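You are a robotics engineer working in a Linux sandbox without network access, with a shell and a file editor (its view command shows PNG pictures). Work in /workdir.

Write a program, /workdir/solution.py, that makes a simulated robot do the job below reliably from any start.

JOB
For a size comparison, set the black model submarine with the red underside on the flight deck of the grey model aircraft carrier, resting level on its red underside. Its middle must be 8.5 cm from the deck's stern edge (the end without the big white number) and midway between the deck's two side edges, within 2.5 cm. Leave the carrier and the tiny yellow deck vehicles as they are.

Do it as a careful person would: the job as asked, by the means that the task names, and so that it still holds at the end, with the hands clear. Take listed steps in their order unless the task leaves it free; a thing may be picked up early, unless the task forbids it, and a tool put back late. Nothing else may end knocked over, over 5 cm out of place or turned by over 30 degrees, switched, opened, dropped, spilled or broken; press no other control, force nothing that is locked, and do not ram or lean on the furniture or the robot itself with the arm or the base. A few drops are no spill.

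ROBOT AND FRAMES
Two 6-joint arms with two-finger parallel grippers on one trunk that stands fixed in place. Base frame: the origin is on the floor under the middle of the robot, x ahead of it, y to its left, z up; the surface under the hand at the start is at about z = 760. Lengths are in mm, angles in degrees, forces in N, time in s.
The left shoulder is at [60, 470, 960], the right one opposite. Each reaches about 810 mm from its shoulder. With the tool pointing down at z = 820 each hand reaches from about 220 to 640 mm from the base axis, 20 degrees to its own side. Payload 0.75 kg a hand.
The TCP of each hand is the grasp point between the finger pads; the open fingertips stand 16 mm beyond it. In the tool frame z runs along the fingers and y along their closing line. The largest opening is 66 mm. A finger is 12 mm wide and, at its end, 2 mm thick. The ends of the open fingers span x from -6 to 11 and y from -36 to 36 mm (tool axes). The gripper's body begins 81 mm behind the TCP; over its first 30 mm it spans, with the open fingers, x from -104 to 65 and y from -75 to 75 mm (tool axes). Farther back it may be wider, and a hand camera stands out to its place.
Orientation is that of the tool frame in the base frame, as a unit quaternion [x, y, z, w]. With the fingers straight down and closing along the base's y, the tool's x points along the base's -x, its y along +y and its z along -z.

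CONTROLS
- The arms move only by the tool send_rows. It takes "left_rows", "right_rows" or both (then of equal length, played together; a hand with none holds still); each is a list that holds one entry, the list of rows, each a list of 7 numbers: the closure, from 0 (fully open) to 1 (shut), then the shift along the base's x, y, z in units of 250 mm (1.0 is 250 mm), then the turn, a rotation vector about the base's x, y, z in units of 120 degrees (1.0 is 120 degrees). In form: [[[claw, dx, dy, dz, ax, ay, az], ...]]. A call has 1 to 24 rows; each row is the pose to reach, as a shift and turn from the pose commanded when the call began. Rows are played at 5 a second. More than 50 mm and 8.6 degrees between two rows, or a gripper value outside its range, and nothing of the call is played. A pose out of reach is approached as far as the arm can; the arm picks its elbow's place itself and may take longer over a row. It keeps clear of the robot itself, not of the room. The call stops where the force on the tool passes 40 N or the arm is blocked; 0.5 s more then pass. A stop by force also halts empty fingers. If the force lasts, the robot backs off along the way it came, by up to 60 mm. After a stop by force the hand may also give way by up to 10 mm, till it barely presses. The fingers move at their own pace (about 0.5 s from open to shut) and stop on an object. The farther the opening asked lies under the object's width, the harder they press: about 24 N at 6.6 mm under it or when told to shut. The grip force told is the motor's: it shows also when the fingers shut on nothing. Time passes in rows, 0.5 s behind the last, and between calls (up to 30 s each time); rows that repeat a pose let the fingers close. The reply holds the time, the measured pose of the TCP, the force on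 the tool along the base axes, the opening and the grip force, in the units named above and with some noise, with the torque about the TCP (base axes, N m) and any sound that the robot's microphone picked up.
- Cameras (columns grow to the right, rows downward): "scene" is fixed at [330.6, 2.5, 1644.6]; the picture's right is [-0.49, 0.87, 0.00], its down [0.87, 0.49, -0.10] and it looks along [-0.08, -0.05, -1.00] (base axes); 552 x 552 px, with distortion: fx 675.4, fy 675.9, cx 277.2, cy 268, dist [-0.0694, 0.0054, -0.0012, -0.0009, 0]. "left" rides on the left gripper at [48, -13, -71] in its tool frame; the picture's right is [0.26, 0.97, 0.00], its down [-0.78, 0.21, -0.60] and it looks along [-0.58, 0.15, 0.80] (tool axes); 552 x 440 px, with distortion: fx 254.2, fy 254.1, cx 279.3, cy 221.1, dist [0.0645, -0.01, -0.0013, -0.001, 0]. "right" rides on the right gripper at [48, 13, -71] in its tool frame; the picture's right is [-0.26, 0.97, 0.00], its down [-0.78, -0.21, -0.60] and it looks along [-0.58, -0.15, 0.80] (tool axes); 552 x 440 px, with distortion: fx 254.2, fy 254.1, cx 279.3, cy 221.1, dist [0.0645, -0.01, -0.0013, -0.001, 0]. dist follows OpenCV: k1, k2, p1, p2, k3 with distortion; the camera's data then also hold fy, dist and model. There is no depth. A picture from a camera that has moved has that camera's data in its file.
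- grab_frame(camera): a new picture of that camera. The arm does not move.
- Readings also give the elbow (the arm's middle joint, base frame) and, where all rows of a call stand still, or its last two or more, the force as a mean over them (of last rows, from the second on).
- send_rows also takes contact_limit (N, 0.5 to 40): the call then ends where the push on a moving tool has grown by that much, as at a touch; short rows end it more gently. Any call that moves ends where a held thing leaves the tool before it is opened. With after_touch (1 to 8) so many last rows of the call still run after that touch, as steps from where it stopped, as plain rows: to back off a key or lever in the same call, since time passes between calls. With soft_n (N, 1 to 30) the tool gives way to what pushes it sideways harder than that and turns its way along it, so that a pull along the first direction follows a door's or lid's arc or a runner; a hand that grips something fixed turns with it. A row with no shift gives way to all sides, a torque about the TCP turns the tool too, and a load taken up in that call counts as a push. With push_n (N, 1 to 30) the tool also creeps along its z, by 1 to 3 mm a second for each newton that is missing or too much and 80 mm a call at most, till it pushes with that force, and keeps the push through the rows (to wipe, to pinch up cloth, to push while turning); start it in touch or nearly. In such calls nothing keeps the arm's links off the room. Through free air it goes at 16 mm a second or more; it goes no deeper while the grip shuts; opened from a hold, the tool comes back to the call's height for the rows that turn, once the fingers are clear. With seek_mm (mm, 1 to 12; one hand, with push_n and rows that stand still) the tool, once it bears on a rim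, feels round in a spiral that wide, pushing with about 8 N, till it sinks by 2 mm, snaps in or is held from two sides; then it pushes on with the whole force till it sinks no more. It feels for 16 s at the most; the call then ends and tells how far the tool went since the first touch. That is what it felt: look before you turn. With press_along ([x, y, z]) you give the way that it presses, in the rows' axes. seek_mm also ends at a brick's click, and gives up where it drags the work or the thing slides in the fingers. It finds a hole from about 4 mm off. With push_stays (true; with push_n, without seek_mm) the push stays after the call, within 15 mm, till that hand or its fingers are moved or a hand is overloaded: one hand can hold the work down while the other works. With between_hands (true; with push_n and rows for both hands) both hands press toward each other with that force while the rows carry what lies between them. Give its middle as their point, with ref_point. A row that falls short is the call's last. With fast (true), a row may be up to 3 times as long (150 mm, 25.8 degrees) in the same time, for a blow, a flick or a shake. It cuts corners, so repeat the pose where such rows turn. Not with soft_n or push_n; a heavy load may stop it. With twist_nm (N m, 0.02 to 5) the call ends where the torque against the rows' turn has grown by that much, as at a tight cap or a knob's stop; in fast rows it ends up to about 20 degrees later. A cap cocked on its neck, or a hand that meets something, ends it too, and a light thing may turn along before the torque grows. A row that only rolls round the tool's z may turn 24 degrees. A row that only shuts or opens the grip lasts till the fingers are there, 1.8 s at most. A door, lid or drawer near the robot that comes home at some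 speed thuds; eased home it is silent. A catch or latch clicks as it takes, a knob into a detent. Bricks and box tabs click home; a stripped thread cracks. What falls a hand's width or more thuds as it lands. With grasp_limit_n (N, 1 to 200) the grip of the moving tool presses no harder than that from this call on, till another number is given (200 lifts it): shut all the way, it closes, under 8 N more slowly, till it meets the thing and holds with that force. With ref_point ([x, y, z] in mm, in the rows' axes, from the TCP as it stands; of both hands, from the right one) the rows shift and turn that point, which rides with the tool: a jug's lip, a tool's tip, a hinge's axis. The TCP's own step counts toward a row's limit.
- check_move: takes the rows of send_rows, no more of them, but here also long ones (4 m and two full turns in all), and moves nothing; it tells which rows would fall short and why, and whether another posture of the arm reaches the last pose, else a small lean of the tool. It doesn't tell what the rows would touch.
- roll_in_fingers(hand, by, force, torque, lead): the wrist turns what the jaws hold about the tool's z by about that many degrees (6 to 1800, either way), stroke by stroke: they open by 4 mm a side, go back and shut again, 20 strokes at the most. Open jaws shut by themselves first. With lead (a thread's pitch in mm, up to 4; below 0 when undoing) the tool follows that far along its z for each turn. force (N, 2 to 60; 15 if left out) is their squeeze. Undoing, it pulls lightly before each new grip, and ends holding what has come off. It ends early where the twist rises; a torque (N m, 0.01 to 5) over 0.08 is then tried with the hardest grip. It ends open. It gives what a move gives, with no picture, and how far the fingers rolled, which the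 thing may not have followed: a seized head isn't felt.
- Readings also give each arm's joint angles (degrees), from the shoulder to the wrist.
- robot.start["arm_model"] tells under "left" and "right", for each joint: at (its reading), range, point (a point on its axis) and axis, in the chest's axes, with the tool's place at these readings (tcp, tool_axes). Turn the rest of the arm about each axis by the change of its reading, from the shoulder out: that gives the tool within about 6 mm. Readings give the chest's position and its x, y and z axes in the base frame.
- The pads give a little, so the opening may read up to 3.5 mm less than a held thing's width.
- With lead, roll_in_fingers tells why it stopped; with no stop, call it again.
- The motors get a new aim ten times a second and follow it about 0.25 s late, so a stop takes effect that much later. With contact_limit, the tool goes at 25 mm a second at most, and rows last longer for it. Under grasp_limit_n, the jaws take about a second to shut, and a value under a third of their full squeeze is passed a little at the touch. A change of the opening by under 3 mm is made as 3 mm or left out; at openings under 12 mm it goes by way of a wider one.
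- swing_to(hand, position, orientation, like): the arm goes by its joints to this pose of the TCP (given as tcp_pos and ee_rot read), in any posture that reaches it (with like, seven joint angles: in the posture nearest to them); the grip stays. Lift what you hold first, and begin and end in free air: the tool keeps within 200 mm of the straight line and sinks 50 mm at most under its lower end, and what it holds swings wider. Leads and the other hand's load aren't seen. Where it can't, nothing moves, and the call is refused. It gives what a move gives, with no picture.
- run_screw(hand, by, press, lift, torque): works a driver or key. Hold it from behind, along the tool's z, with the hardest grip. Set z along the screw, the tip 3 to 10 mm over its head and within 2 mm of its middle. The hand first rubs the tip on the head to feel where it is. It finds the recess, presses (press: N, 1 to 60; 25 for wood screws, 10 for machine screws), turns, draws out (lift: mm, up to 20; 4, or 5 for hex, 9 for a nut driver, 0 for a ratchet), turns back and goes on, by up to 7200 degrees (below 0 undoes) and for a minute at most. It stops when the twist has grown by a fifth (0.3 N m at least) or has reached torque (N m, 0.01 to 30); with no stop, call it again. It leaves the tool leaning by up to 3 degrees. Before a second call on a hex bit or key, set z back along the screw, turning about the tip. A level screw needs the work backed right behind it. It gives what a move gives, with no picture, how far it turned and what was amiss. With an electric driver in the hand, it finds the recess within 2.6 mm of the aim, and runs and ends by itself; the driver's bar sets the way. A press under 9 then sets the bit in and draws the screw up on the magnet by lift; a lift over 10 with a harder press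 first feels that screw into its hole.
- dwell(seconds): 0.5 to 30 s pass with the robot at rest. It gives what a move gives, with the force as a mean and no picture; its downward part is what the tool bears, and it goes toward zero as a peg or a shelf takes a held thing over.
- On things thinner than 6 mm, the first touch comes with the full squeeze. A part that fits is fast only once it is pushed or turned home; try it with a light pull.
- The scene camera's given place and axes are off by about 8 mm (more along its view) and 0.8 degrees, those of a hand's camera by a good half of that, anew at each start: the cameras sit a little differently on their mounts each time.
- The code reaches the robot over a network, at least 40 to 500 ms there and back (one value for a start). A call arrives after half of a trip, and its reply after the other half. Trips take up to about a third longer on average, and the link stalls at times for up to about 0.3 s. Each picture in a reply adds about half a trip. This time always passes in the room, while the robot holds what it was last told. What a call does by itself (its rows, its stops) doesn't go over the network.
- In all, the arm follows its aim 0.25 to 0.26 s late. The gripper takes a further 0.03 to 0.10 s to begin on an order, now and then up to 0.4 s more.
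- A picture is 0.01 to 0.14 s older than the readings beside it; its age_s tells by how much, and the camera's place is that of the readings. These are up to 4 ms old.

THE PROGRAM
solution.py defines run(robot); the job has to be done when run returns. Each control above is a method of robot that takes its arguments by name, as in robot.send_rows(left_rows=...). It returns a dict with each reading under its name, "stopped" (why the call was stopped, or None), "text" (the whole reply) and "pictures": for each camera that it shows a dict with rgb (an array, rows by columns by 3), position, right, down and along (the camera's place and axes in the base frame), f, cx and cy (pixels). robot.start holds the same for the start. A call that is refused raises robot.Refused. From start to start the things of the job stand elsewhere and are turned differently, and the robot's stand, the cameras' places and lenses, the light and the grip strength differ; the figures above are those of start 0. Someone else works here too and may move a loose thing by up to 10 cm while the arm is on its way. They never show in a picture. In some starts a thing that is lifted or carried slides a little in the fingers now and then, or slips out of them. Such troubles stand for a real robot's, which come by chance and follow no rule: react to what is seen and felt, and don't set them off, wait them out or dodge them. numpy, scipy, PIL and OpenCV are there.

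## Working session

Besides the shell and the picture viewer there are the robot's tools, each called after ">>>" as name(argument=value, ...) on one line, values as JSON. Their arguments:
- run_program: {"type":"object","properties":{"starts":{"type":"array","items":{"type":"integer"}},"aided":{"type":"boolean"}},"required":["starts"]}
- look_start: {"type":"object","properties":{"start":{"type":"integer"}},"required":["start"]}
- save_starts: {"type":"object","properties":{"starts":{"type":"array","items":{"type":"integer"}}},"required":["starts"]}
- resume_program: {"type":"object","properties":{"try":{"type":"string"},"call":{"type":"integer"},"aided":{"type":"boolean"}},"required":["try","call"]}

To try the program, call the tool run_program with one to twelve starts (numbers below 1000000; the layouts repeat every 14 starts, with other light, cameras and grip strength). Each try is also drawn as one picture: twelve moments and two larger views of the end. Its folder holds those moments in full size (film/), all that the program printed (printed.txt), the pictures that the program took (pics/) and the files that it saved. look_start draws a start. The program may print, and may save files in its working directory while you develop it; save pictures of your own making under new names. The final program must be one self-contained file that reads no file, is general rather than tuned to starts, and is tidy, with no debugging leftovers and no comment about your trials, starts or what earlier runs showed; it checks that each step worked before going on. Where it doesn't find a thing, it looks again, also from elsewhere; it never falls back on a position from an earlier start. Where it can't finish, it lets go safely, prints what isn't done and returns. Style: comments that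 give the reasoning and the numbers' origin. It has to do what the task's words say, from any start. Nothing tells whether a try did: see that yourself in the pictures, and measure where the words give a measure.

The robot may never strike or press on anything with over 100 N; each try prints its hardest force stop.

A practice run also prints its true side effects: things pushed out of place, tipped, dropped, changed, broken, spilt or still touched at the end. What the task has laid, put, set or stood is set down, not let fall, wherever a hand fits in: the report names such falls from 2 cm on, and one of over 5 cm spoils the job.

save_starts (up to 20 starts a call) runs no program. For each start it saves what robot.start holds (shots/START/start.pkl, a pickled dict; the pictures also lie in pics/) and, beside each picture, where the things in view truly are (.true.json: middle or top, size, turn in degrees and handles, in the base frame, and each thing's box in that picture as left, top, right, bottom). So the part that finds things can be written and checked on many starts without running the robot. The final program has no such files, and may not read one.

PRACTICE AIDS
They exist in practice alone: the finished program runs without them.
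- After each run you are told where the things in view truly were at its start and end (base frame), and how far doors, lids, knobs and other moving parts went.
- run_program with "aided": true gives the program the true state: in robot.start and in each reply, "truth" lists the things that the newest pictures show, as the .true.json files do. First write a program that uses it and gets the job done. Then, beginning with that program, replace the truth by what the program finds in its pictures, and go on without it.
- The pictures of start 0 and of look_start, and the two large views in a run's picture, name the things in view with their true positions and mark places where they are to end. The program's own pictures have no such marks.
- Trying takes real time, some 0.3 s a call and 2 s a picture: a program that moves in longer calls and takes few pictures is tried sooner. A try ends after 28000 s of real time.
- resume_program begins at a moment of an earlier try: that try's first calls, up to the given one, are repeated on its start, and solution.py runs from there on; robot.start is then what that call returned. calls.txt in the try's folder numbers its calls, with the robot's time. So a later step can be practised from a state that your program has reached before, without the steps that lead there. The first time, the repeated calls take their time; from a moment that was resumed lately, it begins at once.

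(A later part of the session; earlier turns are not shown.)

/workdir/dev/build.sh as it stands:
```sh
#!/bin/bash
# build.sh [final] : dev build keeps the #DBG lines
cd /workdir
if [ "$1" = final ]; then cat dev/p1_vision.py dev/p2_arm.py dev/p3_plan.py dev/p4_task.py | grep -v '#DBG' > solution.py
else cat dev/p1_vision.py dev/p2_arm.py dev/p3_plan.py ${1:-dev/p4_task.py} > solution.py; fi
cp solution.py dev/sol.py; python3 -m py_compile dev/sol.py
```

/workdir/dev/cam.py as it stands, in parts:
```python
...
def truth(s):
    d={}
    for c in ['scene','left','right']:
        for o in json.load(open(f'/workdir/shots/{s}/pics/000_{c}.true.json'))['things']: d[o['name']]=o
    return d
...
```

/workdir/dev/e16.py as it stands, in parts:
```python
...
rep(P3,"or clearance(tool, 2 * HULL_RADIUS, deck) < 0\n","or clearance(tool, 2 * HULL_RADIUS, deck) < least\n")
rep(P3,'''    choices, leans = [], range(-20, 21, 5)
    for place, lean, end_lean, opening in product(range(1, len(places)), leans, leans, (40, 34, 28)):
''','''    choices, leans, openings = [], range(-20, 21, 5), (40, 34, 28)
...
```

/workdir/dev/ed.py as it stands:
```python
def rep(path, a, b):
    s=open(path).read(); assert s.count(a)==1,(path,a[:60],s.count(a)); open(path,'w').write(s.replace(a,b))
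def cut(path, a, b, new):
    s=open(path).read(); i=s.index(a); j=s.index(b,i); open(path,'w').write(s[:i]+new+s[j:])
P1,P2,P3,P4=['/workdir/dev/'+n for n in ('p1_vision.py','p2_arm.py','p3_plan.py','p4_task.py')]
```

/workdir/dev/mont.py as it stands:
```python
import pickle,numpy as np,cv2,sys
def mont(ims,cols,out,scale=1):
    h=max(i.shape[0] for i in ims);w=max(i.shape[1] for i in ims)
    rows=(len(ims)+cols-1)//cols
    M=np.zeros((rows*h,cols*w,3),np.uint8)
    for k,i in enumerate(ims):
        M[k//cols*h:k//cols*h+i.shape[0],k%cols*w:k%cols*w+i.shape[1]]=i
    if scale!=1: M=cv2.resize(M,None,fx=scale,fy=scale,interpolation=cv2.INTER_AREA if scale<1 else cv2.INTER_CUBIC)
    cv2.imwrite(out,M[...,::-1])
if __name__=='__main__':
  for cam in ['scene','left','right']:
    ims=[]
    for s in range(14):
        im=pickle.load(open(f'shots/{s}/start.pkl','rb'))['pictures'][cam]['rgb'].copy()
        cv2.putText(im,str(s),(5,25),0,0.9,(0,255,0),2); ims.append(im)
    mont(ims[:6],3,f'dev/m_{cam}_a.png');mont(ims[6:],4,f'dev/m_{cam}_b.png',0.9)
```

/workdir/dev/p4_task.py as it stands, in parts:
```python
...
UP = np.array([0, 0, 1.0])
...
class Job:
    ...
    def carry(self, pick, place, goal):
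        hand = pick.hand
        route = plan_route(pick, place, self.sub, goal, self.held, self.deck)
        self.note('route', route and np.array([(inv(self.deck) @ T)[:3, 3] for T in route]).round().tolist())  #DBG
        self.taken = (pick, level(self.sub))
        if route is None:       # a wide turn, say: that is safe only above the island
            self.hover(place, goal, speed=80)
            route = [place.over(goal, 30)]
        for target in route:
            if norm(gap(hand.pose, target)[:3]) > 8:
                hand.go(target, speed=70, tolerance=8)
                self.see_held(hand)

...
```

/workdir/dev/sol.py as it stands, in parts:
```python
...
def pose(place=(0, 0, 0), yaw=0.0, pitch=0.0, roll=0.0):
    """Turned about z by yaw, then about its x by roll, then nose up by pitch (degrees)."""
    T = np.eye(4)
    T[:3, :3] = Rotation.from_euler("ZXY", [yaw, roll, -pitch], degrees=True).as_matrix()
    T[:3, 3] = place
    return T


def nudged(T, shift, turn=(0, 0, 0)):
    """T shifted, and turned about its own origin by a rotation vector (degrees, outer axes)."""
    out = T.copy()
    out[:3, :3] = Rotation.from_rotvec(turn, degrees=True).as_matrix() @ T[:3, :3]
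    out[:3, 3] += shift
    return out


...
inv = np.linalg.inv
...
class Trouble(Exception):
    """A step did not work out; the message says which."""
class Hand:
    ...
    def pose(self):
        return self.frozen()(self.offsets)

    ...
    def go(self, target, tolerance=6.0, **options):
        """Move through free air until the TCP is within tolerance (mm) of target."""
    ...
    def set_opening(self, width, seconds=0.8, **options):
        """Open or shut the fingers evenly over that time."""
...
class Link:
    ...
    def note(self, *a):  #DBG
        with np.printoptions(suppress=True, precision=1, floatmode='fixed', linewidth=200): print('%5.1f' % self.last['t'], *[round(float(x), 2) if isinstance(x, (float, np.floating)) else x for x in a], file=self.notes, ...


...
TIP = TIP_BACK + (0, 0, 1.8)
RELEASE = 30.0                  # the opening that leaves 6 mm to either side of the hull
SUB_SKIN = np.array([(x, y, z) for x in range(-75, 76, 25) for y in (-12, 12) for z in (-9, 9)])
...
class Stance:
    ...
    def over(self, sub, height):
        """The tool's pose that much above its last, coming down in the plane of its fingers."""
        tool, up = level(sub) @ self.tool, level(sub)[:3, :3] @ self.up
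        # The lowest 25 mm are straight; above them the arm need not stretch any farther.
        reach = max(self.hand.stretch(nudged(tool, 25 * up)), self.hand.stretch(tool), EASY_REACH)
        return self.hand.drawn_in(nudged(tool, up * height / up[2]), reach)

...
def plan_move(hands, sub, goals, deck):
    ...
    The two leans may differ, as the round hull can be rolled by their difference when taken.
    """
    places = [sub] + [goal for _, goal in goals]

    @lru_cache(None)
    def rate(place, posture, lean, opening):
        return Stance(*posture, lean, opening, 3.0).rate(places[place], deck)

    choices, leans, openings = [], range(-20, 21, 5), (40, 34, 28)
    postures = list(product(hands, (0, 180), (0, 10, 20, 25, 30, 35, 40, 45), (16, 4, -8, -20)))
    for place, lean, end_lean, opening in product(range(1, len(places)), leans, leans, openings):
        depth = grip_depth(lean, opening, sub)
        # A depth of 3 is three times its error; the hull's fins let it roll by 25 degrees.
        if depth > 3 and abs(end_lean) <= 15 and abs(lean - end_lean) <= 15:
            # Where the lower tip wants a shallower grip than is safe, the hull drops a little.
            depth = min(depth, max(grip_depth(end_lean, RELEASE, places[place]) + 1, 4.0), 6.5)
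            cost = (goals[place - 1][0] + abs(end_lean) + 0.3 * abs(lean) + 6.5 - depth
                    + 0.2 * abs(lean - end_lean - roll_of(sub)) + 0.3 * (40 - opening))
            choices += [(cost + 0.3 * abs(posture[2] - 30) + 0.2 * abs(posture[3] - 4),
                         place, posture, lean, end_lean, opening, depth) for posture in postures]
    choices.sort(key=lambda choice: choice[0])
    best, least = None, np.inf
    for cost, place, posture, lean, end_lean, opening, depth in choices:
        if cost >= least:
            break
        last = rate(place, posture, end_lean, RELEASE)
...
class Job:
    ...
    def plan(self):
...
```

```bash
cd /workdir/dev; pkill -f t5.py; cat /tmp/a.txt; cat > e17.py <<'EOF'
from ed import *
rep(P3,'''    choices, leans, openings = [], range(-20, 21, 5), (40, 34, 28)
''','''    choices, leans = [], range(-20, 21, 5)
''')
rep(P3,"leans, leans, openings):","leans, leans, OPENINGS):")
rep(P3,"+ 0.3 * (40 - opening))","+ OPENINGS[opening])")
rep(P3,'''RELEASE = 30.0 ''','''# Openings to come down with, and their costs; the last is for a hull hard by the display board.
OPENINGS = {40: 0.0, 34: 1.8, 28: 3.6, 24: 20.0}
RELEASE = 30.0 ''')
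EOF
python3 e17.py; diff p4_task.py p4_drop.py | grep '^>' | head -30; cd ..; dev/build.sh; cat > dev/t6.py <<'EOF'
import sys,time,pickle;sys.path.insert(0,'/workdir/dev')
from sol import *
from cam import truth
import os;os.chdir('/tmp')
class R:pass
s=int(sys.argv[1])
r=R();r.start=pickle.load(open(f'/workdir/shots/{s}/start.pkl','rb'));T=truth(s);job=Job(r)
deck=pose(T['aft flight deck']['top'],T['aft flight deck']['yaw']+180)
for x,y in eval(sys.argv[2]):
    job.deck=deck;job.sub=deck@pose((x,y,-73));t=time.time()
    try:p=job.plan();o=p[0].text+' -> %d'%p[1].lean+(' R' if p[2][2,3]<800 else '')
    except Trouble:o='--'
    print(s,x,y,o,'(%ds)'%(time.time()-t),flush=True)
EOF
(OMP_NUM_THREADS=1 timeout 400 python3 dev/t6.py 0 "[(50,-137),(50,-135),(50,-134)]" > /tmp/a.txt &) ; OMP_NUM_THREADS=1 timeout 400 python3 dev/t6.py 8 "[(50,-137),(50,-135),(50,-134)]"; sleep 20; cat /tmp/a.txt
```

```text
> SURFACES = [(0.0, DECK_OUTLINE), (BOARD_Z - DECK_Z, [(-112, -117), (520, -117), (520, 91), (-112, 91)])]
>         """A pose that high over the deck, within easy reach, with the camera turned to its paint."""
>             seen = deck_in_hand_view(view, self.deck, *((40, 2.0) if sightings else (130, 5.0)), paint)
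>         """Whether the scene camera sees the carrier elsewhere now; the deck's pose then follows."""
>         for _ in range(4):
>             if pick.height(sub) < 0.3 * pick.depth:
>                 if pick.height(sub) < 0.4 * pick.depth:
>         if not hasattr(self, 'dropped'):
>             self.dropped = 1
>             k = int(abs(self.link.robot.start['left_tcp_pos'][0]) * 10) % 4
>             pts = [route[:1], route[:2] + [between(route[1], route[2], 0.4)], route[:3] + [between(route[2], route[3], 0.35)], route[:3] + [between(route[2], route[3], 0.8)]][k]
>             for T in pts: hand.go(T, speed=70, tolerance=8)
>             self.note('DROP', k, (inv(self.deck) @ hand.pose)[:3, 3])
>             hand.set_opening(24, 0.2); hand.set_opening(0, 0.4)
>             raise Trouble('test drop %d' % k)
>         except (Trouble, robot.Refused) as trouble:
8 50 -137 left turn 180 pitch 0 along 4 lean 10 open 28 depth 5.3 -> 0 (14s)
8 50 -135 left turn 180 pitch 10 along 4 lean 15 open 24 depth 4.5 -> 0 (39s)
8 50 -134 left turn 180 pitch 10 along 4 lean 15 open 24 depth 4.5 -> 0 (29s)
0 50 -137 left turn 0 pitch 25 along 4 lean 15 open 28 depth 4.0 -> 5 (11s)
0 50 -135 left turn 0 pitch 25 along 4 lean 15 open 24 depth 4.5 -> 5 (24s)
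0 50 -134 left turn 0 pitch 25 along 4 lean 20 open 24 depth 3.4 -> 5 (25s)
```

```bash
cd /workdir/dev; python3 - <<'EOF'
s=open('p4_task.py').read()
a="        if route is None:       # a wide"
assert a in s
s=s.replace(a,'''        if not hasattr(self, 'dropped'):
            self.dropped = 1
            here = inv(self.deck) @ self.sub
            spot = self.deck @ pose((here[0, 3] - 20, -135.5, -73))
            hand.go(pick.over(self.sub, 30), speed=50)
            for _ in range(2): hand.go(nudged(spot, 26 * UP) @ inv(self.held), speed=30, tolerance=2)
            self.note('DROP', (inv(self.deck) @ hand.pose @ self.held)[:3, 3])
            hand.set_opening(26, 1.6); hand.set_opening(0, 0.4)
            raise Trouble('test drop')
'''+a)
open('p4_drop.py','w').write(s)
EOF
cd ..; dev/build.sh dev/p4_drop.py
```

```text
(no output)
```

>>> run_program(starts=[126,129,130,131,135,137], aided=true)

```text
start 126: the program ran to its end; ended at 450 s after 193 calls; force stops 0; side effects: none; picture: runs/022_start126/film.png
truly, at the start (base frame, mm): model submarine middle [299.0, -15.0, 777.0], turned 90.0 degrees; aft flight deck top [462.0, -15.0, 842.0], turned 90.0 degrees; tiny crash crane middle [477.0, -188.0, 852.0], turned 90.0 degrees; tiny tow tractor middle [461.0, -238.0, 847.0], turned 90.0 degrees; model aircraft carrier middle [464.0, -204.0, 856.0], turned 90.0 degrees; tiny tow tractor middle [478.0, -244.0, 847.0], turned 90.0 degrees; sprue stub middle [480.0, -252.0, 844.0], turned 90.0 degrees; wooden display base middle [449.0, -219.0, 775.0], turned 90.0 degrees; aircraft sprue middle [576.0, -256.0, 778.0], turned 90.0 degrees; tiny folded-wing radar plane middle [595.0, -203.0, 772.0], turned 90.0 degrees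; sanding stick middle [569.0, -252.0, 761.0], turned 90.0 degrees; sprue stub middle [592.0, -165.0, 762.0], turned 90.0 degrees; history plaque middle [524.0, -361.0, 786.0], turned 90.0 degrees; sprue stub middle [599.0, -124.0, 762.0], turned 90.0 degrees; tiny narrow delta jet middle [603.0, -236.0, 769.0], turned 90.0 degrees; tiny short-winged fighter middle [602.0, -274.0, 768.0], turned 90.0 degrees
truly, at the end (base frame, mm): model submarine middle [468.0, -16.0, 859.0], turned 90.0 degrees; aft flight deck top [463.0, -15.0, 842.0], turned 90.0 degrees; turntable platter middle [410.0, -715.0, 810.0], turned to -0.0 degrees (shut 0.0, open 360.0); display turntable middle [434.0, -715.0, 775.0], turned 90.0 degrees; turntable switch middle [513.0, -725.0, 795.0], slid to 0.0 (shut 0.0, open 10.0); tiny fire truck middle [475.0, -272.0, 849.0], turned 90.0 degrees; history plaque middle [525.0, -361.0, 786.0], turned 90.0 degrees; dial middle [580.0, 410.0, 808.0], turned to 0.0 degrees (shut 0.0, open 355.0); tiny tow tractor middle [478.0, -244.0, 847.0], turned 90.0 degrees
truly, parts that move: dial turns from 0 (shut) to 355 (open) degrees: 0 at the start, 0 to 0 on the way, 0 at the end; booklet cover turns from 0 (shut) to 180 (open) degrees: -0 at the start, -0 to -0 on the way, -0 at the end; turntable platter turns from 0 (shut) to 360 (open) degrees: -0 at the start, -0 to -0 on the way, -0 at the end; turntable switch slides from 0 (shut) to 10 (open) mm: 0 at the start, 0 to 0 on the way, 0 at the end
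Not yet done: test drop.
Done: the submarine rests on the aft flight deck.

start 129: the program ran to its end; ended at 424 s after 213 calls; force stops 0; side effects: none; picture: runs/022_start129/film.png
truly, at the start (base frame, mm): model submarine middle [346.0, 49.0, 777.0], turned 90.0 degrees; aft flight deck top [512.0, 35.0, 842.0], turned 90.0 degrees; tiny tow tractor middle [511.0, -188.0, 847.0], turned 90.0 degrees; model aircraft carrier middle [514.0, -154.0, 856.0], turned 90.0 degrees; tiny crash crane middle [527.0, -138.0, 852.0], turned 90.0 degrees; tiny tow tractor middle [528.0, -194.0, 847.0], turned 90.0 degrees; tiny fire truck middle [524.0, -222.0, 849.0], turned 90.0 degrees; sprue stub middle [530.0, -202.0, 844.0], turned 90.0 degrees; sprue stub middle [522.0, -232.0, 848.0], turned 90.0 degrees; wooden display base middle [499.0, -169.0, 775.0], turned 90.0 degrees; ship nameplate middle [584.0, -157.0, 786.0], turned 90.0 degrees; plain light sprue rod middle [621.0, 109.0, 764.0], turned 90.0 degrees; thick dark runner with an end pin middle [619.0, 62.0, 765.0], turned 90.0 degrees; light runner with three pins middle [632.0, 95.0, 765.0], turned 90.0 degrees; tiny wide-winged bomber middle [602.0, -170.0, 788.0], turned 90.0 degrees
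truly, at the end (base frame, mm): model submarine middle [515.0, 35.0, 859.0], turned 88.0 degrees; aft flight deck top [516.0, 33.0, 842.0], turned 88.0 degrees; turntable platter middle [460.0, -665.0, 810.0], turned to -0.0 degrees (shut 0.0, open 360.0); display turntable middle [484.0, -665.0, 775.0], turned 90.0 degrees; turntable switch middle [563.0, -675.0, 795.0], slid to 0.0 (shut 0.0, open 10.0); mixer cup middle [425.0, -895.0, 821.0], turned to -0.0 degrees (shut 0.0, open 360.0); dial middle [630.0, 460.0, 808.0], turned to 0.0 degrees (shut 0.0, open 355.0)
truly, parts that move: dial turns from 0 (shut) to 355 (open) degrees: 0 at the start, 0 to 0 on the way, 0 at the end; turntable platter turns from 0 (shut) to 360 (open) degrees: -0 at the start, -0 to -0 on the way, -0 at the end; booklet cover turns from 0 (shut) to 180 (open) degrees: -0 at the start, -0 to -0 on the way, -0 at the end; turntable switch slides from 0 (shut) to 10 (open) mm: 0 at the start, 0 to 0 on the way, 0 at the end; mixer cup turns from 0 (shut) to 360 (open) degrees: -0 at the start, -0 to -0 on the way, -0 at the end
Not yet done: test drop.
Not yet done: the submarine slipped out of the fingers.
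Done: the submarine rests on the aft flight deck.

start 130: the program ran to its end; ended at 299 s after 60 calls; force stops 0; side effects: none; picture: runs/022_start130/film.png
truly, at the start (base frame, mm): model submarine middle [300.0, 157.0, 777.0], turned 135.0 degrees; aft flight deck top [373.0, 351.0, 842.0], turned 135.0 degrees; tiny crash crane middle [506.0, 239.0, 852.0], turned 135.0 degrees; model aircraft carrier middle [508.0, 219.0, 856.0], turned 135.0 degrees; tiny tow tractor middle [530.0, 193.0, 847.0], turned 135.0 degrees; thick dark runner with an end pin middle [429.0, 447.0, 765.0], turned 135.0 degrees; plain light sprue rod middle [397.0, 481.0, 764.0], turned 135.0 degrees; short dark pinned offcut middle [451.0, 416.0, 764.0], turned 135.0 degrees; light runner with three pins middle [415.0, 479.0, 765.0], turned 135.0 degrees; tiny tow tractor middle [546.0, 200.0, 847.0], turned 135.0 degrees; dark T-shaped runner middle [449.0, 441.0, 765.0], turned 135.0 degrees; tiny fire truck middle [563.0, 178.0, 849.0], turned 135.0 degrees; very thin light sprue rod middle [445.0, 454.0, 764.0], turned 135.0 degrees; long light runner with a short branch middle [440.0, 468.0, 765.0], turned 135.0 degrees; sprue stub middle [568.0, 170.0, 848.0], turned 135.0 degrees; wooden display base middle [508.0, 199.0, 775.0], turned 135.0 degrees
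truly, at the end (base frame, mm): model submarine middle [327.0, 213.0, 777.0], turned 135.0 degrees; aft flight deck top [373.0, 351.0, 842.0], turned 135.0 degrees; plain light sprue rod middle [397.0, 481.0, 764.0], turned 135.0 degrees; light runner with three pins middle [415.0, 479.0, 765.0], turned 135.0 degrees; booklet cover middle [436.0, 534.0, 763.0], turned to -0.0 degrees (shut 0.0, open 180.0); instruction booklet middle [436.0, 534.0, 761.0], turned 134.0 degrees; stubby thick light offcut middle [440.0, 493.0, 765.0], turned 135.0 degrees; thin dark sprue rod middle [437.0, 487.0, 764.0], turned 138.0 degrees; long light runner with a short branch middle [440.0, 468.0, 765.0], turned 135.0 degrees; thick dark runner with an end pin middle [429.0, 447.0, 765.0], turned 135.0 degrees; long light runner with a long branch middle [452.0, 471.0, 765.0], turned 135.0 degrees; thin dark sprue rod middle [455.0, 476.0, 764.0], turned 135.0 degrees; very thin light sprue rod middle [445.0, 454.0, 764.0], turned 135.0 degrees; dark T-shaped runner middle [449.0, 441.0, 765.0], turned 135.0 degrees; short light pinned offcut middle [460.0, 459.0, 764.0], turned 135.0 degrees; short dark pinned offcut middle [451.0, 416.0, 764.0], turned 135.0 degrees
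truly, parts that move: booklet cover turns from 0 (shut) to 180 (open) degrees: -0 at the start, -0 to -0 on the way, -0 at the end
Not yet done: test drop.
Not yet done: no hand can take the submarine where it lies.
Not yet done: no hand can take the submarine where it lies.
Not yet done: no hand can take the submarine where it lies.
Not yet done: no hand can take the submarine where it lies.
Not yet done: no hand can take the submarine where it lies.
Not yet done: no hand can take the submarine where it lies.
Not done: no hand can take the submarine where it lies.

start 131: the program ran to its end; ended at 316 s after 70 calls; force stops 0; side effects: none; picture: runs/022_start131/film.png
truly, at the start (base frame, mm): model submarine middle [387.0, -15.0, 777.0], turned 90.0 degrees; aft flight deck top [562.0, -15.0, 842.0], turned 90.0 degrees; tiny tow tractor middle [561.0, -238.0, 847.0], turned 90.0 degrees; model aircraft carrier middle [564.0, -204.0, 856.0], turned 90.0 degrees; tiny crash crane middle [577.0, -188.0, 852.0], turned 90.0 degrees; tiny tow tractor middle [578.0, -244.0, 847.0], turned 90.0 degrees; tiny fire truck middle [574.0, -272.0, 849.0], turned 90.0 degrees; sprue stub middle [572.0, -281.0, 848.0], turned 90.0 degrees; wooden display base middle [550.0, -219.0, 775.0], turned 90.0 degrees; plain light sprue rod middle [671.0, 60.0, 764.0], turned 90.0 degrees; light runner with three pins middle [682.0, 45.0, 765.0], turned 90.0 degrees; thick dark runner with an end pin middle [669.0, 13.0, 765.0], turned 90.0 degrees; dial middle [680.0, 410.0, 808.0], turned to 0.0 degrees (shut 0.0, open 355.0); long light runner with a short branch middle [692.0, 20.0, 765.0], turned 90.0 degrees; dark T-shaped runner middle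 [679.0, -5.0, 765.0], turned 90.0 degrees; thin dark sprue rod middle [703.0, 36.0, 764.0], turned 93.0 degrees
truly, at the end (base frame, mm): model submarine middle [435.0, 8.0, 777.0], turned 91.0 degrees; aft flight deck top [562.0, -15.0, 842.0], turned 90.0 degrees; turntable platter middle [510.0, -715.0, 810.0], turned to -0.0 degrees (shut 0.0, open 360.0); display turntable middle [534.0, -715.0, 775.0], turned 90.0 degrees
truly, parts that move: dial turns from 0 (shut) to 355 (open) degrees: 0 at the start, 0 to 0 on the way, 0 at the end; turntable platter turns from 0 (shut) to 360 (open) degrees: -0 at the start, -0 to -0 on the way, -0 at the end; booklet cover turns from 0 (shut) to 180 (open) degrees: -0 at the start, -0 to -0 on the way, -0 at the end
Not yet done: test drop.
Not yet done: no hand can take the submarine where it lies.
Not yet done: no hand can take the submarine where it lies.
Not yet done: no hand can take the submarine where it lies.
Not yet done: no hand can take the submarine where it lies.
Not yet done: no hand can take the submarine where it lies.
Not yet done: no hand can take the submarine where it lies.
Not done: no hand can take the submarine where it lies.

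start 135: the program ran to its end; ended at 1695 s after 526 calls; force stops 0; side effects: none; picture: runs/022_start135/film.png
truly, at the start (base frame, mm): model submarine middle [302.0, -21.0, 777.0], turned 90.0 degrees; aft flight deck top [462.0, -15.0, 842.0], turned 90.0 degrees; tiny crash crane middle [477.0, -188.0, 852.0], turned 90.0 degrees; model aircraft carrier middle [464.0, -204.0, 856.0], turned 90.0 degrees; tiny tow tractor middle [461.0, -238.0, 847.0], turned 90.0 degrees; tiny tow tractor middle [478.0, -244.0, 847.0], turned 90.0 degrees; tiny fire truck middle [474.0, -272.0, 849.0], turned 90.0 degrees; wooden display base middle [449.0, -219.0, 775.0], turned 90.0 degrees; tiny swept-wing attack jet middle [555.0, -278.0, 786.0], turned 89.0 degrees; aircraft sprue middle [576.0, -256.0, 778.0], turned 90.0 degrees; tiny folded-wing radar plane middle [595.0, -203.0, 772.0], turned 90.0 degrees; tiny mid-size delta jet middle [555.0, -309.0, 786.0], turned 90.0 degrees; sanding stick middle [569.0, -252.0, 761.0], turned 90.0 degrees; plain dark runner middle [577.0, -249.0, 765.0], turned 90.0 degrees; dark T-shaped runner middle [579.0, -5.0, 765.0], turned 90.0 degrees; thick dark runner with an end pin middle [569.0, 12.0, 765.0], turned 90.0 degrees
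truly, at the end (base frame, mm): model submarine middle [479.0, -13.0, 856.0], turned 90.0 degrees; aft flight deck top [462.0, -15.0, 842.0], turned 90.0 degrees; turntable platter middle [410.0, -715.0, 810.0], turned to -0.0 degrees (shut 0.0, open 360.0); display turntable middle [434.0, -715.0, 775.0], turned 90.0 degrees; sprue stub middle [472.0, -281.0, 848.0], turned 90.0 degrees; tiny fire truck middle [474.0, -272.0, 849.0], turned 90.0 degrees; history plaque middle [524.0, -361.0, 786.0], turned 90.0 degrees; sprue stub middle [480.0, -252.0, 844.0], turned 90.0 degrees; tiny tow tractor middle [461.0, -238.0, 847.0], turned 90.0 degrees; dial middle [580.0, 410.0, 808.0], turned to 0.0 degrees (shut 0.0, open 355.0); tiny tow tractor middle [478.0, -244.0, 847.0], turned 90.0 degrees; masking tape middle [600.0, 550.0, 772.0], turned 90.0 degrees; kitchen timer middle [580.0, 410.0, 777.0], turned 90.0 degrees
truly, parts that move: turntable switch slides from 0 (shut) to 10 (open) mm: 0 at the start, 0 to 0 on the way, 0 at the end; dial turns from 0 (shut) to 355 (open) degrees: 0 at the start, 0 to 0 on the way, 0 at the end; booklet cover turns from 0 (shut) to 180 (open) degrees: -0 at the start, -0 to -0 on the way, -0 at the end; turntable platter turns from 0 (shut) to 360 (open) degrees: -0 at the start, -0 to -0 on the way, -0 at the end
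Not yet done: test drop.
Not yet done: the submarine does not stay in one place.
Not yet done: the submarine is not seen where it was set down.
Not yet done: the submarine is not seen.
Not yet done: the submarine is not seen.
Not yet done: the submarine is not seen.
Not yet done: the submarine is not seen.
Not done: the submarine is not seen.

start 137: the program ran to its end; ended at 476 s after 113 calls; force stops 0; side effects: none; picture: runs/022_start137/film.png
truly, at the start (base frame, mm): model submarine middle [336.0, -32.0, 777.0], turned 90.0 degrees; aft flight deck top [512.0, 35.0, 842.0], turned 90.0 degrees; tiny tow tractor middle [511.0, -188.0, 847.0], turned 90.0 degrees; tiny crash crane middle [527.0, -138.0, 852.0], turned 90.0 degrees; tiny tow tractor middle [528.0, -194.0, 847.0], turned 90.0 degrees; model aircraft carrier middle [514.0, -154.0, 856.0], turned 90.0 degrees; tiny fire truck middle [524.0, -222.0, 849.0], turned 90.0 degrees; sprue stub middle [530.0, -202.0, 844.0], turned 90.0 degrees; sprue stub middle [522.0, -232.0, 848.0], turned 90.0 degrees; wooden display base middle [499.0, -169.0, 775.0], turned 90.0 degrees; ship nameplate middle [584.0, -157.0, 786.0], turned 90.0 degrees; dark runner with a middle pin middle [613.0, -145.0, 765.0], turned 90.0 degrees; aircraft sprue middle [626.0, -206.0, 778.0], turned 90.0 degrees; sanding stick middle [619.0, -202.0, 761.0], turned 90.0 degrees; tiny folded-wing radar plane middle [645.0, -153.0, 772.0], turned 90.0 degrees; tiny forklift middle [632.0, -86.0, 765.0], turned 90.0 degrees
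truly, at the end (base frame, mm): model submarine middle [379.0, -12.0, 777.0], turned 90.0 degrees; aft flight deck top [512.0, 35.0, 842.0], turned 90.0 degrees; turntable platter middle [460.0, -665.0, 810.0], turned to -0.0 degrees (shut 0.0, open 360.0); display turntable middle [484.0, -665.0, 775.0], turned 90.0 degrees; turntable switch middle [563.0, -675.0, 795.0], slid to 0.0 (shut 0.0, open 10.0); mixer cup middle [425.0, -895.0, 821.0], turned to -0.0 degrees (shut 0.0, open 360.0)
truly, parts that move: turntable platter turns from 0 (shut) to 360 (open) degrees: -0 at the start, -0 to -0 on the way, -0 at the end; booklet cover turns from 0 (shut) to 180 (open) degrees: -0 at the start, -0 to -0 on the way, -0 at the end; turntable switch slides from 0 (shut) to 10 (open) mm: 0 at the start, 0 to 0 on the way, 0 at the end; mixer cup turns from 0 (shut) to 360 (open) degrees: -0 at the start, -0 to -0 on the way, -0 at the end
Not yet done: test drop.
Not yet done: no hand can take the submarine where it lies.
Not yet done: no hand can take the submarine where it lies.
Not yet done: no hand can take the submarine where it lies.
Not yet done: no hand can take the submarine where it lies.
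Not yet done: no hand can take the submarine where it lies.
Not yet done: no hand can take the submarine where it lies.
Not done: no hand can take the submarine where it lies.
```

```bash
cd /workdir; python3 dev/brief.py runs/022_start126 runs/022_start129 runs/022_start135 | grep -v "Not yet\|no hand" | cut -c1-170 | head -90; for s in 130 131 137; do grep "PIC" runs/022_start$s/notes.txt | tail -1 | cut -c1-150; done
```

```text
Done: the submarine rests on the aft flight deck.
  13.7 PLAN left turn 0 pitch 30 along 4 lean 0 open 40 depth 6.5 -> 0 [0.9 -164.2 -73.0] -0.0   P0 299 -15 777 y90 t0 | 462 -15 842 y90
  56.8 PLAN left turn 0 pitch 30 along 4 lean 0 open 40 depth 6.5 -> 0 [0.9 -164.2 -73.0] -0.0 
  90.1 push -0.17 height -0.3 drift [-1.0 -0.3 -1.1] [1.7 -0.2 0.8] misses -0.06 -0.26
  94.8 GRIP wanted 0 got -1.37 in tool [-8.8 0.1 6.1] jump [0.1 -0.2 0.0] 
  113.7 TROUBLE test drop 
  133.5 PLAN left turn 0 pitch 20 along -20 lean 20 open 24 depth 3.4 -> 5 [-17.0 -132.2 -73.0] 0.0   P12 329 5 777 y90 t2 | 462 -15 842 y90
  193.7 PLAN left turn 0 pitch 20 along -20 lean 20 open 24 depth 3.4 -> 5 [-17.0 -132.2 -73.0] -0.0 
    231.7 spot 0.59 3 [338.0 12.2 770.8] [-89.3 0.0 2.7] moved [-1.0 1.6 2.4] P16 329 5 777 y90 t2 | 462 -15 842 y90
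  243.1 PLAN left turn 0 pitch 25 along 4 lean 10 open 28 depth 5.0 -> 5 [-15.3 -138.0 -69.7] -0.0 
    261.6 spot 0.69 3 [335.6 10.2 770.2] [-89.7 0.3 1.5] moved [2.4 1.5 -1.5] P18 329 5 777 y90 t2 | 462 -15 842 y90
  301.5 push -0.77 height -1.79 drift [-6.8 -3.0 -2.6] [-0.3 2.3 0.8] misses -2.7 -0.63 -1.01 -0.77 -0.75 -0.2
  306.4 GRIP wanted 5 got -11.34 in tool [-0.3 -0.1 9.8] jump [0.8 -1.0 -0.0]   P23 331 3 778 y90 t12 | 462 -15 842 y90
  320.8 push -2.0 height -1.78 drift [-7.2 -0.5 -1.2] [-1.5 -1.3 -0.5] misses 1.43 1.59 0.68 0.88 1.19 -0.05
  325.8 GRIP wanted 5 got -12.77 in tool [-1.4 0.0 11.8] jump [1.4 0.5 -0.3]   P25 331 3 777 y90 t28 | 463 -15 842 y90
    331.0 spot 0.68 3 [333.9 8.3 769.3] [-90.4 -1.7 -24.1] moved [0.2 -0.3 -0.4] P26 331 3 776 y90 t27 | 463 -15 842 y90
  342.0 push -2.0 height 0.31 drift [-8.3 0.4 -0.1] [1.2 -2.0 0.5] misses 2.36 0.51 0.65 0.34
  347.2 GRIP wanted 5 got -17.7 in tool [-1.4 -0.2 11.7] jump [-0.0 -0.2 0.0]   P27 329 3 777 y89 t20 | 463 -15 842 y90
  356.0 push -2.0 height -1.08 drift [-8.1 0.9 -0.7] [0.2 -2.5 -0.3] misses 2.67 0.75 0.02
  361.0 GRIP wanted 5 got -7.04 in tool [0.3 0.2 10.9] jump [0.3 1.7 0.2]   P29 323 2 777 y89 t7 | 463 -15 842 y90
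  376.9 push -2.0 height -2.4 drift [-7.8 -0.6 -1.4] [-2.3 -0.7 -1.0] misses 0.86 1.03 1.12 1.2 -0.48 -0.8 -0.02
  381.6 GRIP wanted 5 got -0.07 in tool [1.5 0.1 10.7] jump [0.5 0.6 0.4]   P31 319 2 777 y89 t1 | 463 -15 842 y90
  423.9 released, tips 2.98   P39 467 -15 870 y90 t1 | 463 -15 842 y90
  432.9 result [2.1 3.1 -0.5] 1.06   P41 468 -16 859 y90 t1 | 463 -15 842 y90
Done: the submarine rests on the aft flight deck.
  13.7 PLAN left turn 0 pitch 30 along 4 lean 0 open 40 depth 6.5 -> 0 [-12.0 -166.4 -73.0] -0.0   P0 346 49 777 y90 t0 | 512 35 842 y90
  52.8 PLAN left turn 0 pitch 35 along 4 lean 0 open 40 depth 6.5 -> 0 [-12.0 -166.4 -73.0] 0.0 
  72.6 PLAN left turn 0 pitch 35 along 4 lean 0 open 40 depth 6.5 -> 0 [66.6 -160.7 -71.9] 0.0   P6 355 -29 777 y90 t8 | 512 35 842 y90
  103.9 push -1.55 height 0.72 drift [-0.4 -2.0 0.3] [-0.1 0.4 0.4] misses -0.45 -0.03
  108.3 GRIP wanted 0 got -10.46 in tool [-9.7 0.1 6.0] jump [1.0 -1.3 -0.2]   P12 355 -29 777 y90 t10 | 512 35 842 y90
  115.3 push -1.78 height 2.42 drift [0.3 -0.0 1.4] [1.5 -1.4 1.0] misses 1.79 0.86 0.34
  120.5 GRIP wanted 0 got 7.63 in tool [-11.6 0.2 6.1] jump [0.4 0.9 -0.1]   P14 350 -29 777 y90 t8 | 512 35 842 y90
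  136.7 TROUBLE test drop 
  155.0 PLAN left turn 0 pitch 25 along -20 lean 10 open 28 depth 5.3 -> 0 [49.0 -136.9 -73.0] 0.0   P17 378 -9 777 y91 t1 | 516 33 842 y88
  202.3 PLAN left turn 0 pitch 25 along -20 lean 10 open 28 depth 5.0 -> 5 [49.0 -136.9 -73.0] 0.0 
  242.0 push -1.15 height -1.04 drift [-0.8 -1.8 -1.0] [-0.4 0.4 -0.1] misses -0.72 -0.52 -0.32
  246.6 GRIP wanted 5 got -0.61 in tool [15.0 0.0 18.8] jump [0.1 -0.0 -0.0]   P26 376 -9 777 y91 t1 | 516 33 842 y88
    251.4 held 0.69 3 16.1 [375.6 -5.4 777.7] [-86.9 -7.6 -25.6] moved [2.1 1.2 -9.9 5.6 25.0 3.6] P28 378 -8 784 y93 t29 | 516 33 842 y88
  259.6 go left [365.0 63.0 892.0] miss [-1.5 2.4 -1.5 0.4 0.4 -0.0] stopped in row 9 (left hand): the held thing left the tool; the commanded pose is n   P29 368 41 789 
  259.6 TROUBLE the submarine slipped out of the fingers 
  277.4 PLAN left turn 0 pitch 35 along 4 lean 0 open 40 depth 6.5 -> 0 [-56.2 -160.7 -73.0] -0.0   P31 360 96 777 y96 t7 | 516 33 842 y88
  320.7 PLAN left turn 0 pitch 40 along 4 lean 0 open 40 depth 6.5 -> 0 [-56.2 -160.7 -73.0] -0.0 
  360.3 push -1.4 height 1.19 drift [1.7 -0.7 0.6] [0.7 -0.6 0.6] misses 0.78 1.65 0.94 0.1
  364.9 GRIP wanted 0 got 0.68 in tool [-10.4 0.1 3.1] jump [-0.5 1.4 -0.5]   P40 356 96 777 y96 t2 | 516 33 842 y88
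  401.8 released, tips 4.9   P48 516 36 864 y88 t1 | 516 33 842 y88
  409.6 result [-0.3 -3.6 -0.0] -0.66   P50 515 35 859 y88 t1 | 516 33 842 y88
Not done: the submarine is not seen.
  14.7 PLAN left turn 0 pitch 30 along 4 lean 0 open 40 depth 6.5 -> 0 [8.6 -158.7 -73.0] -0.0   P0 302 -21 777 y90 t0 | 462 -15 842 y90
  60.8 PLAN left turn 0 pitch 30 along 4 lean 0 open 40 depth 6.5 -> 0 [8.6 -158.7 -73.0] 0.0 
  99.8 push -0.02 height 0.93 drift [0.4 -1.8 0.3] [1.0 1.5 0.7] misses -1.77 -0.27
  104.9 GRIP wanted 0 got -10.58 in tool [-9.4 0.1 6.2] jump [-0.4 -1.0 -0.0]   P9 304 -21 778 y91 t11 | 462 -15 842 y90
  116.8 push -1.81 height 2.1 drift [1.2 -0.1 1.2] [1.1 -1.7 0.9] misses 1.82 1.13 0.99 0.67 0.14
  122.7 GRIP wanted 0 got -0.07 in tool [-10.5 0.0 7.0] jump [-0.4 0.9 -0.2]   P11 300 -21 778 y90 t0 | 462 -15 842 y90
  139.2 TROUBLE test drop 
  160.2 PLAN left turn 0 pitch 10 along -20 lean 15 open 24 depth 4.0 -> 10 [-9.7 -132.9 -73.0] 0.0   P14 328 -2 777 y90 t0 | 462 -15 842 y90
  219.0 PLAN left turn 0 pitch 10 along -20 lean 15 open 24 depth 4.0 -> 10 [-9.7 -132.9 -73.0] -0.0 
    258.1 spot 0.72 0 [308.0 -5.1 773.9] [-89.3 -0.5 -0.1] moved [-16.0 -0.9 7.3] P18 328 -2 777 y90 t0 | 462 -15 842 y90
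    269.2 spot 0.69 3 [322.1 -2.7 766.0] [-89.6 0.1 -1.3] moved [-14.8 -68.9 -82.5] P19 328 -2 777 y90 t0 | 462 -15 842 y90
  269.2 PLAN right turn 180 pitch 10 along 16 lean 15 open 24 depth 4.5 -> 5 [-11.1 -134.7 -73.5] -0.0 
  343.4 PLAN right turn 180 pitch 10 along 16 lean 15 open 24 depth 4.5 -> 5 [-11.1 -134.7 -73.5] 0.0 
    380.3 spot 0.64 3 [317.8 -9.2 766.3] [-91.5 2.9 -49.7] moved [-8.3 1.8 -1.5] P23 328 -2 777 y90 t0 | 462 -15 842 y90
  380.3 PLAN left turn 0 pitch 30 along 4 lean 5 open 28 depth 6.5 -> 0 [-12.9 -143.0 -75.0] 0.0 
  436.0 PLAN left turn 0 pitch 30 along 4 lean 5 open 28 depth 6.5 -> 0 [-12.9 -143.0 -75.0] -0.0 
    451.2 spot 0.55 2 [313.1 -2.7 774.6] [-96.8 0.1 -20.8] moved [0.3 -1.0 9.1] P27 328 -2 777 y90 t0 | 462 -15 842 y90
    461.8 spot 0.67 3 [320.0 -3.5 768.1] [-89.7 0.0 -0.8] moved [-15.7 -68.9 -81.5] P28 328 -2 777 y90 t0 | 462 -15 842 y90
  461.8 PLAN right turn 180 pitch 10 along 16 lean 15 open 28 depth 4.0 -> 5 [-11.2 -135.9 -72.5] -0.0 
  533.1 PLAN right turn 180 pitch 10 along 16 lean 15 open 28 depth 4.0 -> 5 [-11.2 -135.9 -72.5] -0.0 
    563.7 spot 0.65 3 [345.5 -0.7 758.5] [-90.2 -0.4 -42.7] moved [20.5 8.0 -9.7] P32 328 -2 777 y90 t0 | 462 -15 842 y90
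  563.7 TROUBLE the submarine does not stay in one place 
  587.8 PLAN left turn 0 pitch 10 along -20 lean 15 open 24 depth 4.0 -> 10 [-9.7 -132.9 -73.0] 0.0 
  646.4 PLAN left turn 0 pitch 10 along -20 lean 15 open 24 depth 4.0 -> 10 [-9.7 -132.9 -73.0] 0.0 
    684.2 spot 0.65 3 [322.8 -2.2 767.0] [-90.3 0.4 1.6] moved [-1.8 1.4 0.3] P38 328 -2 777 y90 t0 | 462 -15 842 y90
    694.6 spot 0.63 3 [321.9 -1.3 767.2] [-90.1 0.1 2.1] moved [-0.9 0.8 0.2] P39 328 -2 777 y90 t0 | 462 -15 842 y90
    702.7 spot 0.63 3 [321.1 -1.5 767.5] [-90.1 -0.0 2.4] moved [-0.7 -0.1 0.2] P40 328 -2 777 y90 t0 | 462 -15 842 y90
    710.7 spot 0.63 3 [321.0 -1.3 767.4] [-90.2 -0.1 2.4] moved [-0.1 0.2 -0.1] P41 328 -2 777 y90 t0 | 462 -15 842 y90
  732.6 push -0.0 height -0.68 drift [-5.5 -1.7 -2.6] [1.4 1.5 1.9] misses -2.4 -1.23 -0.31
  737.8 GRIP wanted 5 got 1.55 in tool [21.1 0.0 17.4] jump [0.5 -0.8 -0.3]   P43 332 -3 777 y91 t21 | 462 -15 842 y90
    743.7 held 0.52 2 17.4 [313.7 -11.2 789.4] [-89.8 2.5 -20.5] moved [0.4 -0.8 0.3 -1.2 21.5 0.1] P45 325 -12 798 y91 t21 | 462 -15 842 y90
    747.6 held 0.7 2 17.4 [302.1 -18.1 791.0] [-89.4 2.0 -24.7] moved [0.5 -0.8 0.1 -0.8 21.3 0.3] P46 313 -18 799 y91 t26 | 462 -15 842 y90
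    759.6 held 0.67 3 17.4 [450.6 -17.1 877.5] [-89.3 -1.3 -25.6] moved [-0.1 0.2 -0.5 3.0 0.0 -0.1] P48 462 -17 885 y91 t27 | 462 -15 842 y90
  783.7 released, tips 2.2   P51 466 -13 866 y91 t1 | 462 -15 842 y90
    793.5 spot 0.55 0 [453.8 -10.7 851.4] [-90.6 -0.4 -0.1] moved [-2.1 2.2 2.7] P53 479 -13 856 y90 t50 | 462 -15 842 y90
  793.5 TROUBLE the submarine is not seen where it was set down   P53 479 -13 856 y90 t50 | 462 -15 842 y90
  816.9 PLAN left turn 0 pitch 30 along 4 lean 0 open 40 depth 6.5 -> 0 [-409.8 172.7 -73.0] 0.0 
  862.8 PLAN left turn 0 pitch 25 along -8 lean 0 open 40 depth 6.5 -> 0 [-409.8 172.7 -73.0] 0.0 
    877.2 spot 0.24 0 [626.7 402.9 767.9] [-13.4 0.6 -0.0] moved [-4.7 6.3 0.3] P59 479 -13 856 y90 t50 | 462 -15 842 y90
    888.8 spot 0.61 0 [453.5 -4.0 842.1] [88.9 -0.6 -0.0] moved [116.7 -72.5 -7.4] P60 479 -13 856 y90 t50 | 462 -15 842 y90
    898.0 spot 0.65 0 [472.8 -106.8 843.0] [-78.5 -2.9 -0.0] moved [136.9 -35.3 -6.5] P61 479 -13 856 y90 t50 | 462 -15 842 y90
    950.3 spot 0.41 0 [462.2 -99.3 864.2] [-115.6 -2.8 -0.0] moved [121.3 -160.1 14.0] P65 479 -13 856 y90 t50 | 462 -15 842 y90
    961.1 spot 0.71 0 [455.4 -15.0 851.3] [89.3 -0.5 -0.4] moved [115.2 64.1 1.0] P66 479 -13 856 y90 t50 | 462 -15 842 y90
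117.4 PIC 18 scene [([327.0, 213.0, 777.0], 135.0, 2), ([373.0, 351.0, 842.0], 135.0, None)]
134.8 PIC 18 scene [([435.0, 8.0, 777.0], 91.0, 9), ([562.0, -15.0, 842.0], 90.0, None)]
415.4 PIC 30 scene [([379.0, -12.0, 777.0], 90.0, 1), ([512.0, 35.0, 842.0], 90.0, None)]
```

```bash
cd /workdir; cat dev/showlog.py; grep "scene deck\|PIC" runs/022_start135/notes.txt | awk '$1>780 && $1<970' | cut -c1-140; python3 dev/showlog.py runs/022_start135/log.pkl 3 45 51 52 53 60 66
```

```text
import sys,pickle,cv2;sys.path.insert(0,'/workdir/dev')
from mont import mont
L=pickle.load(open(sys.argv[1],'rb'));ims=[]
sel=sys.argv[3:] 
for i,e in enumerate(L):
    if sel and str(i) not in sel: continue
    im=e['pic']['rgb'].copy();cv2.putText(im,f"{i} {e['tag']}",(5,20),0,0.6,(0,255,0),2);ims.append(im)
mont(ims,int(sys.argv[2]),'/workdir/dev/t.png')
785.0 PIC 52 left [([477.0, -13.0, 857.0], 90.0, 42), ([462.0, -15.0, 842.0], 90.0, None)]
793.5 PIC 53 left [([479.0, -13.0, 856.0], 90.0, 50), ([462.0, -15.0, 842.0], 90.0, None)]
800.6 PIC 54 left [([479.0, -13.0, 856.0], 90.0, 50), ([462.0, -15.0, 842.0], 90.0, None)]
816.9 PIC 55 scene [([479.0, -13.0, 856.0], 90.0, 50), ([462.0, -15.0, 842.0], 90.0, None)]
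816.9 scene deck [458.3  -8.5 842.0] -90.42 sub 0.31 [634.0 400.0 769.0] -16.0
816.9 scene deck [458.3  -8.5 842.0] -90.42 sub 0.25 [562.4 -29.2 769.0] -2.42
851.9 PIC 56 left [([479.0, -13.0, 856.0], 90.0, 50), ([462.0, -15.0, 842.0], 90.0, None)]
857.9 PIC 57 left [([479.0, -13.0, 856.0], 90.0, 50), ([462.0, -15.0, 842.0], 90.0, None)]
862.8 PIC 58 left [([479.0, -13.0, 856.0], 90.0, 50), ([462.0, -15.0, 842.0], 90.0, None)]
877.2 PIC 59 left [([479.0, -13.0, 856.0], 90.0, 50), ([462.0, -15.0, 842.0], 90.0, None)]
888.8 PIC 60 left [([479.0, -13.0, 856.0], 90.0, 50), ([462.0, -15.0, 842.0], 90.0, None)]
898.0 PIC 61 left [([479.0, -13.0, 856.0], 90.0, 50), ([462.0, -15.0, 842.0], 90.0, None)]
932.3 PIC 62 right [([479.0, -13.0, 856.0], 90.0, 50), ([462.0, -15.0, 842.0], 90.0, None)]
937.7 PIC 63 right [([479.0, -13.0, 856.0], 90.0, 50), ([462.0, -15.0, 842.0], 90.0, None)]
942.8 PIC 64 right [([479.0, -13.0, 856.0], 90.0, 50), ([462.0, -15.0, 842.0], 90.0, None)]
950.3 PIC 65 right [([479.0, -13.0, 856.0], 90.0, 50), ([462.0, -15.0, 842.0], 90.0, None)]
961.1 PIC 66 right [([479.0, -13.0, 856.0], 90.0, 50), ([462.0, -15.0, 842.0], 90.0, None)]
969.7 PIC 67 right [([479.0, -13.0, 856.0], 90.0, 50), ([462.0, -15.0, 842.0], 90.0, None)]
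```

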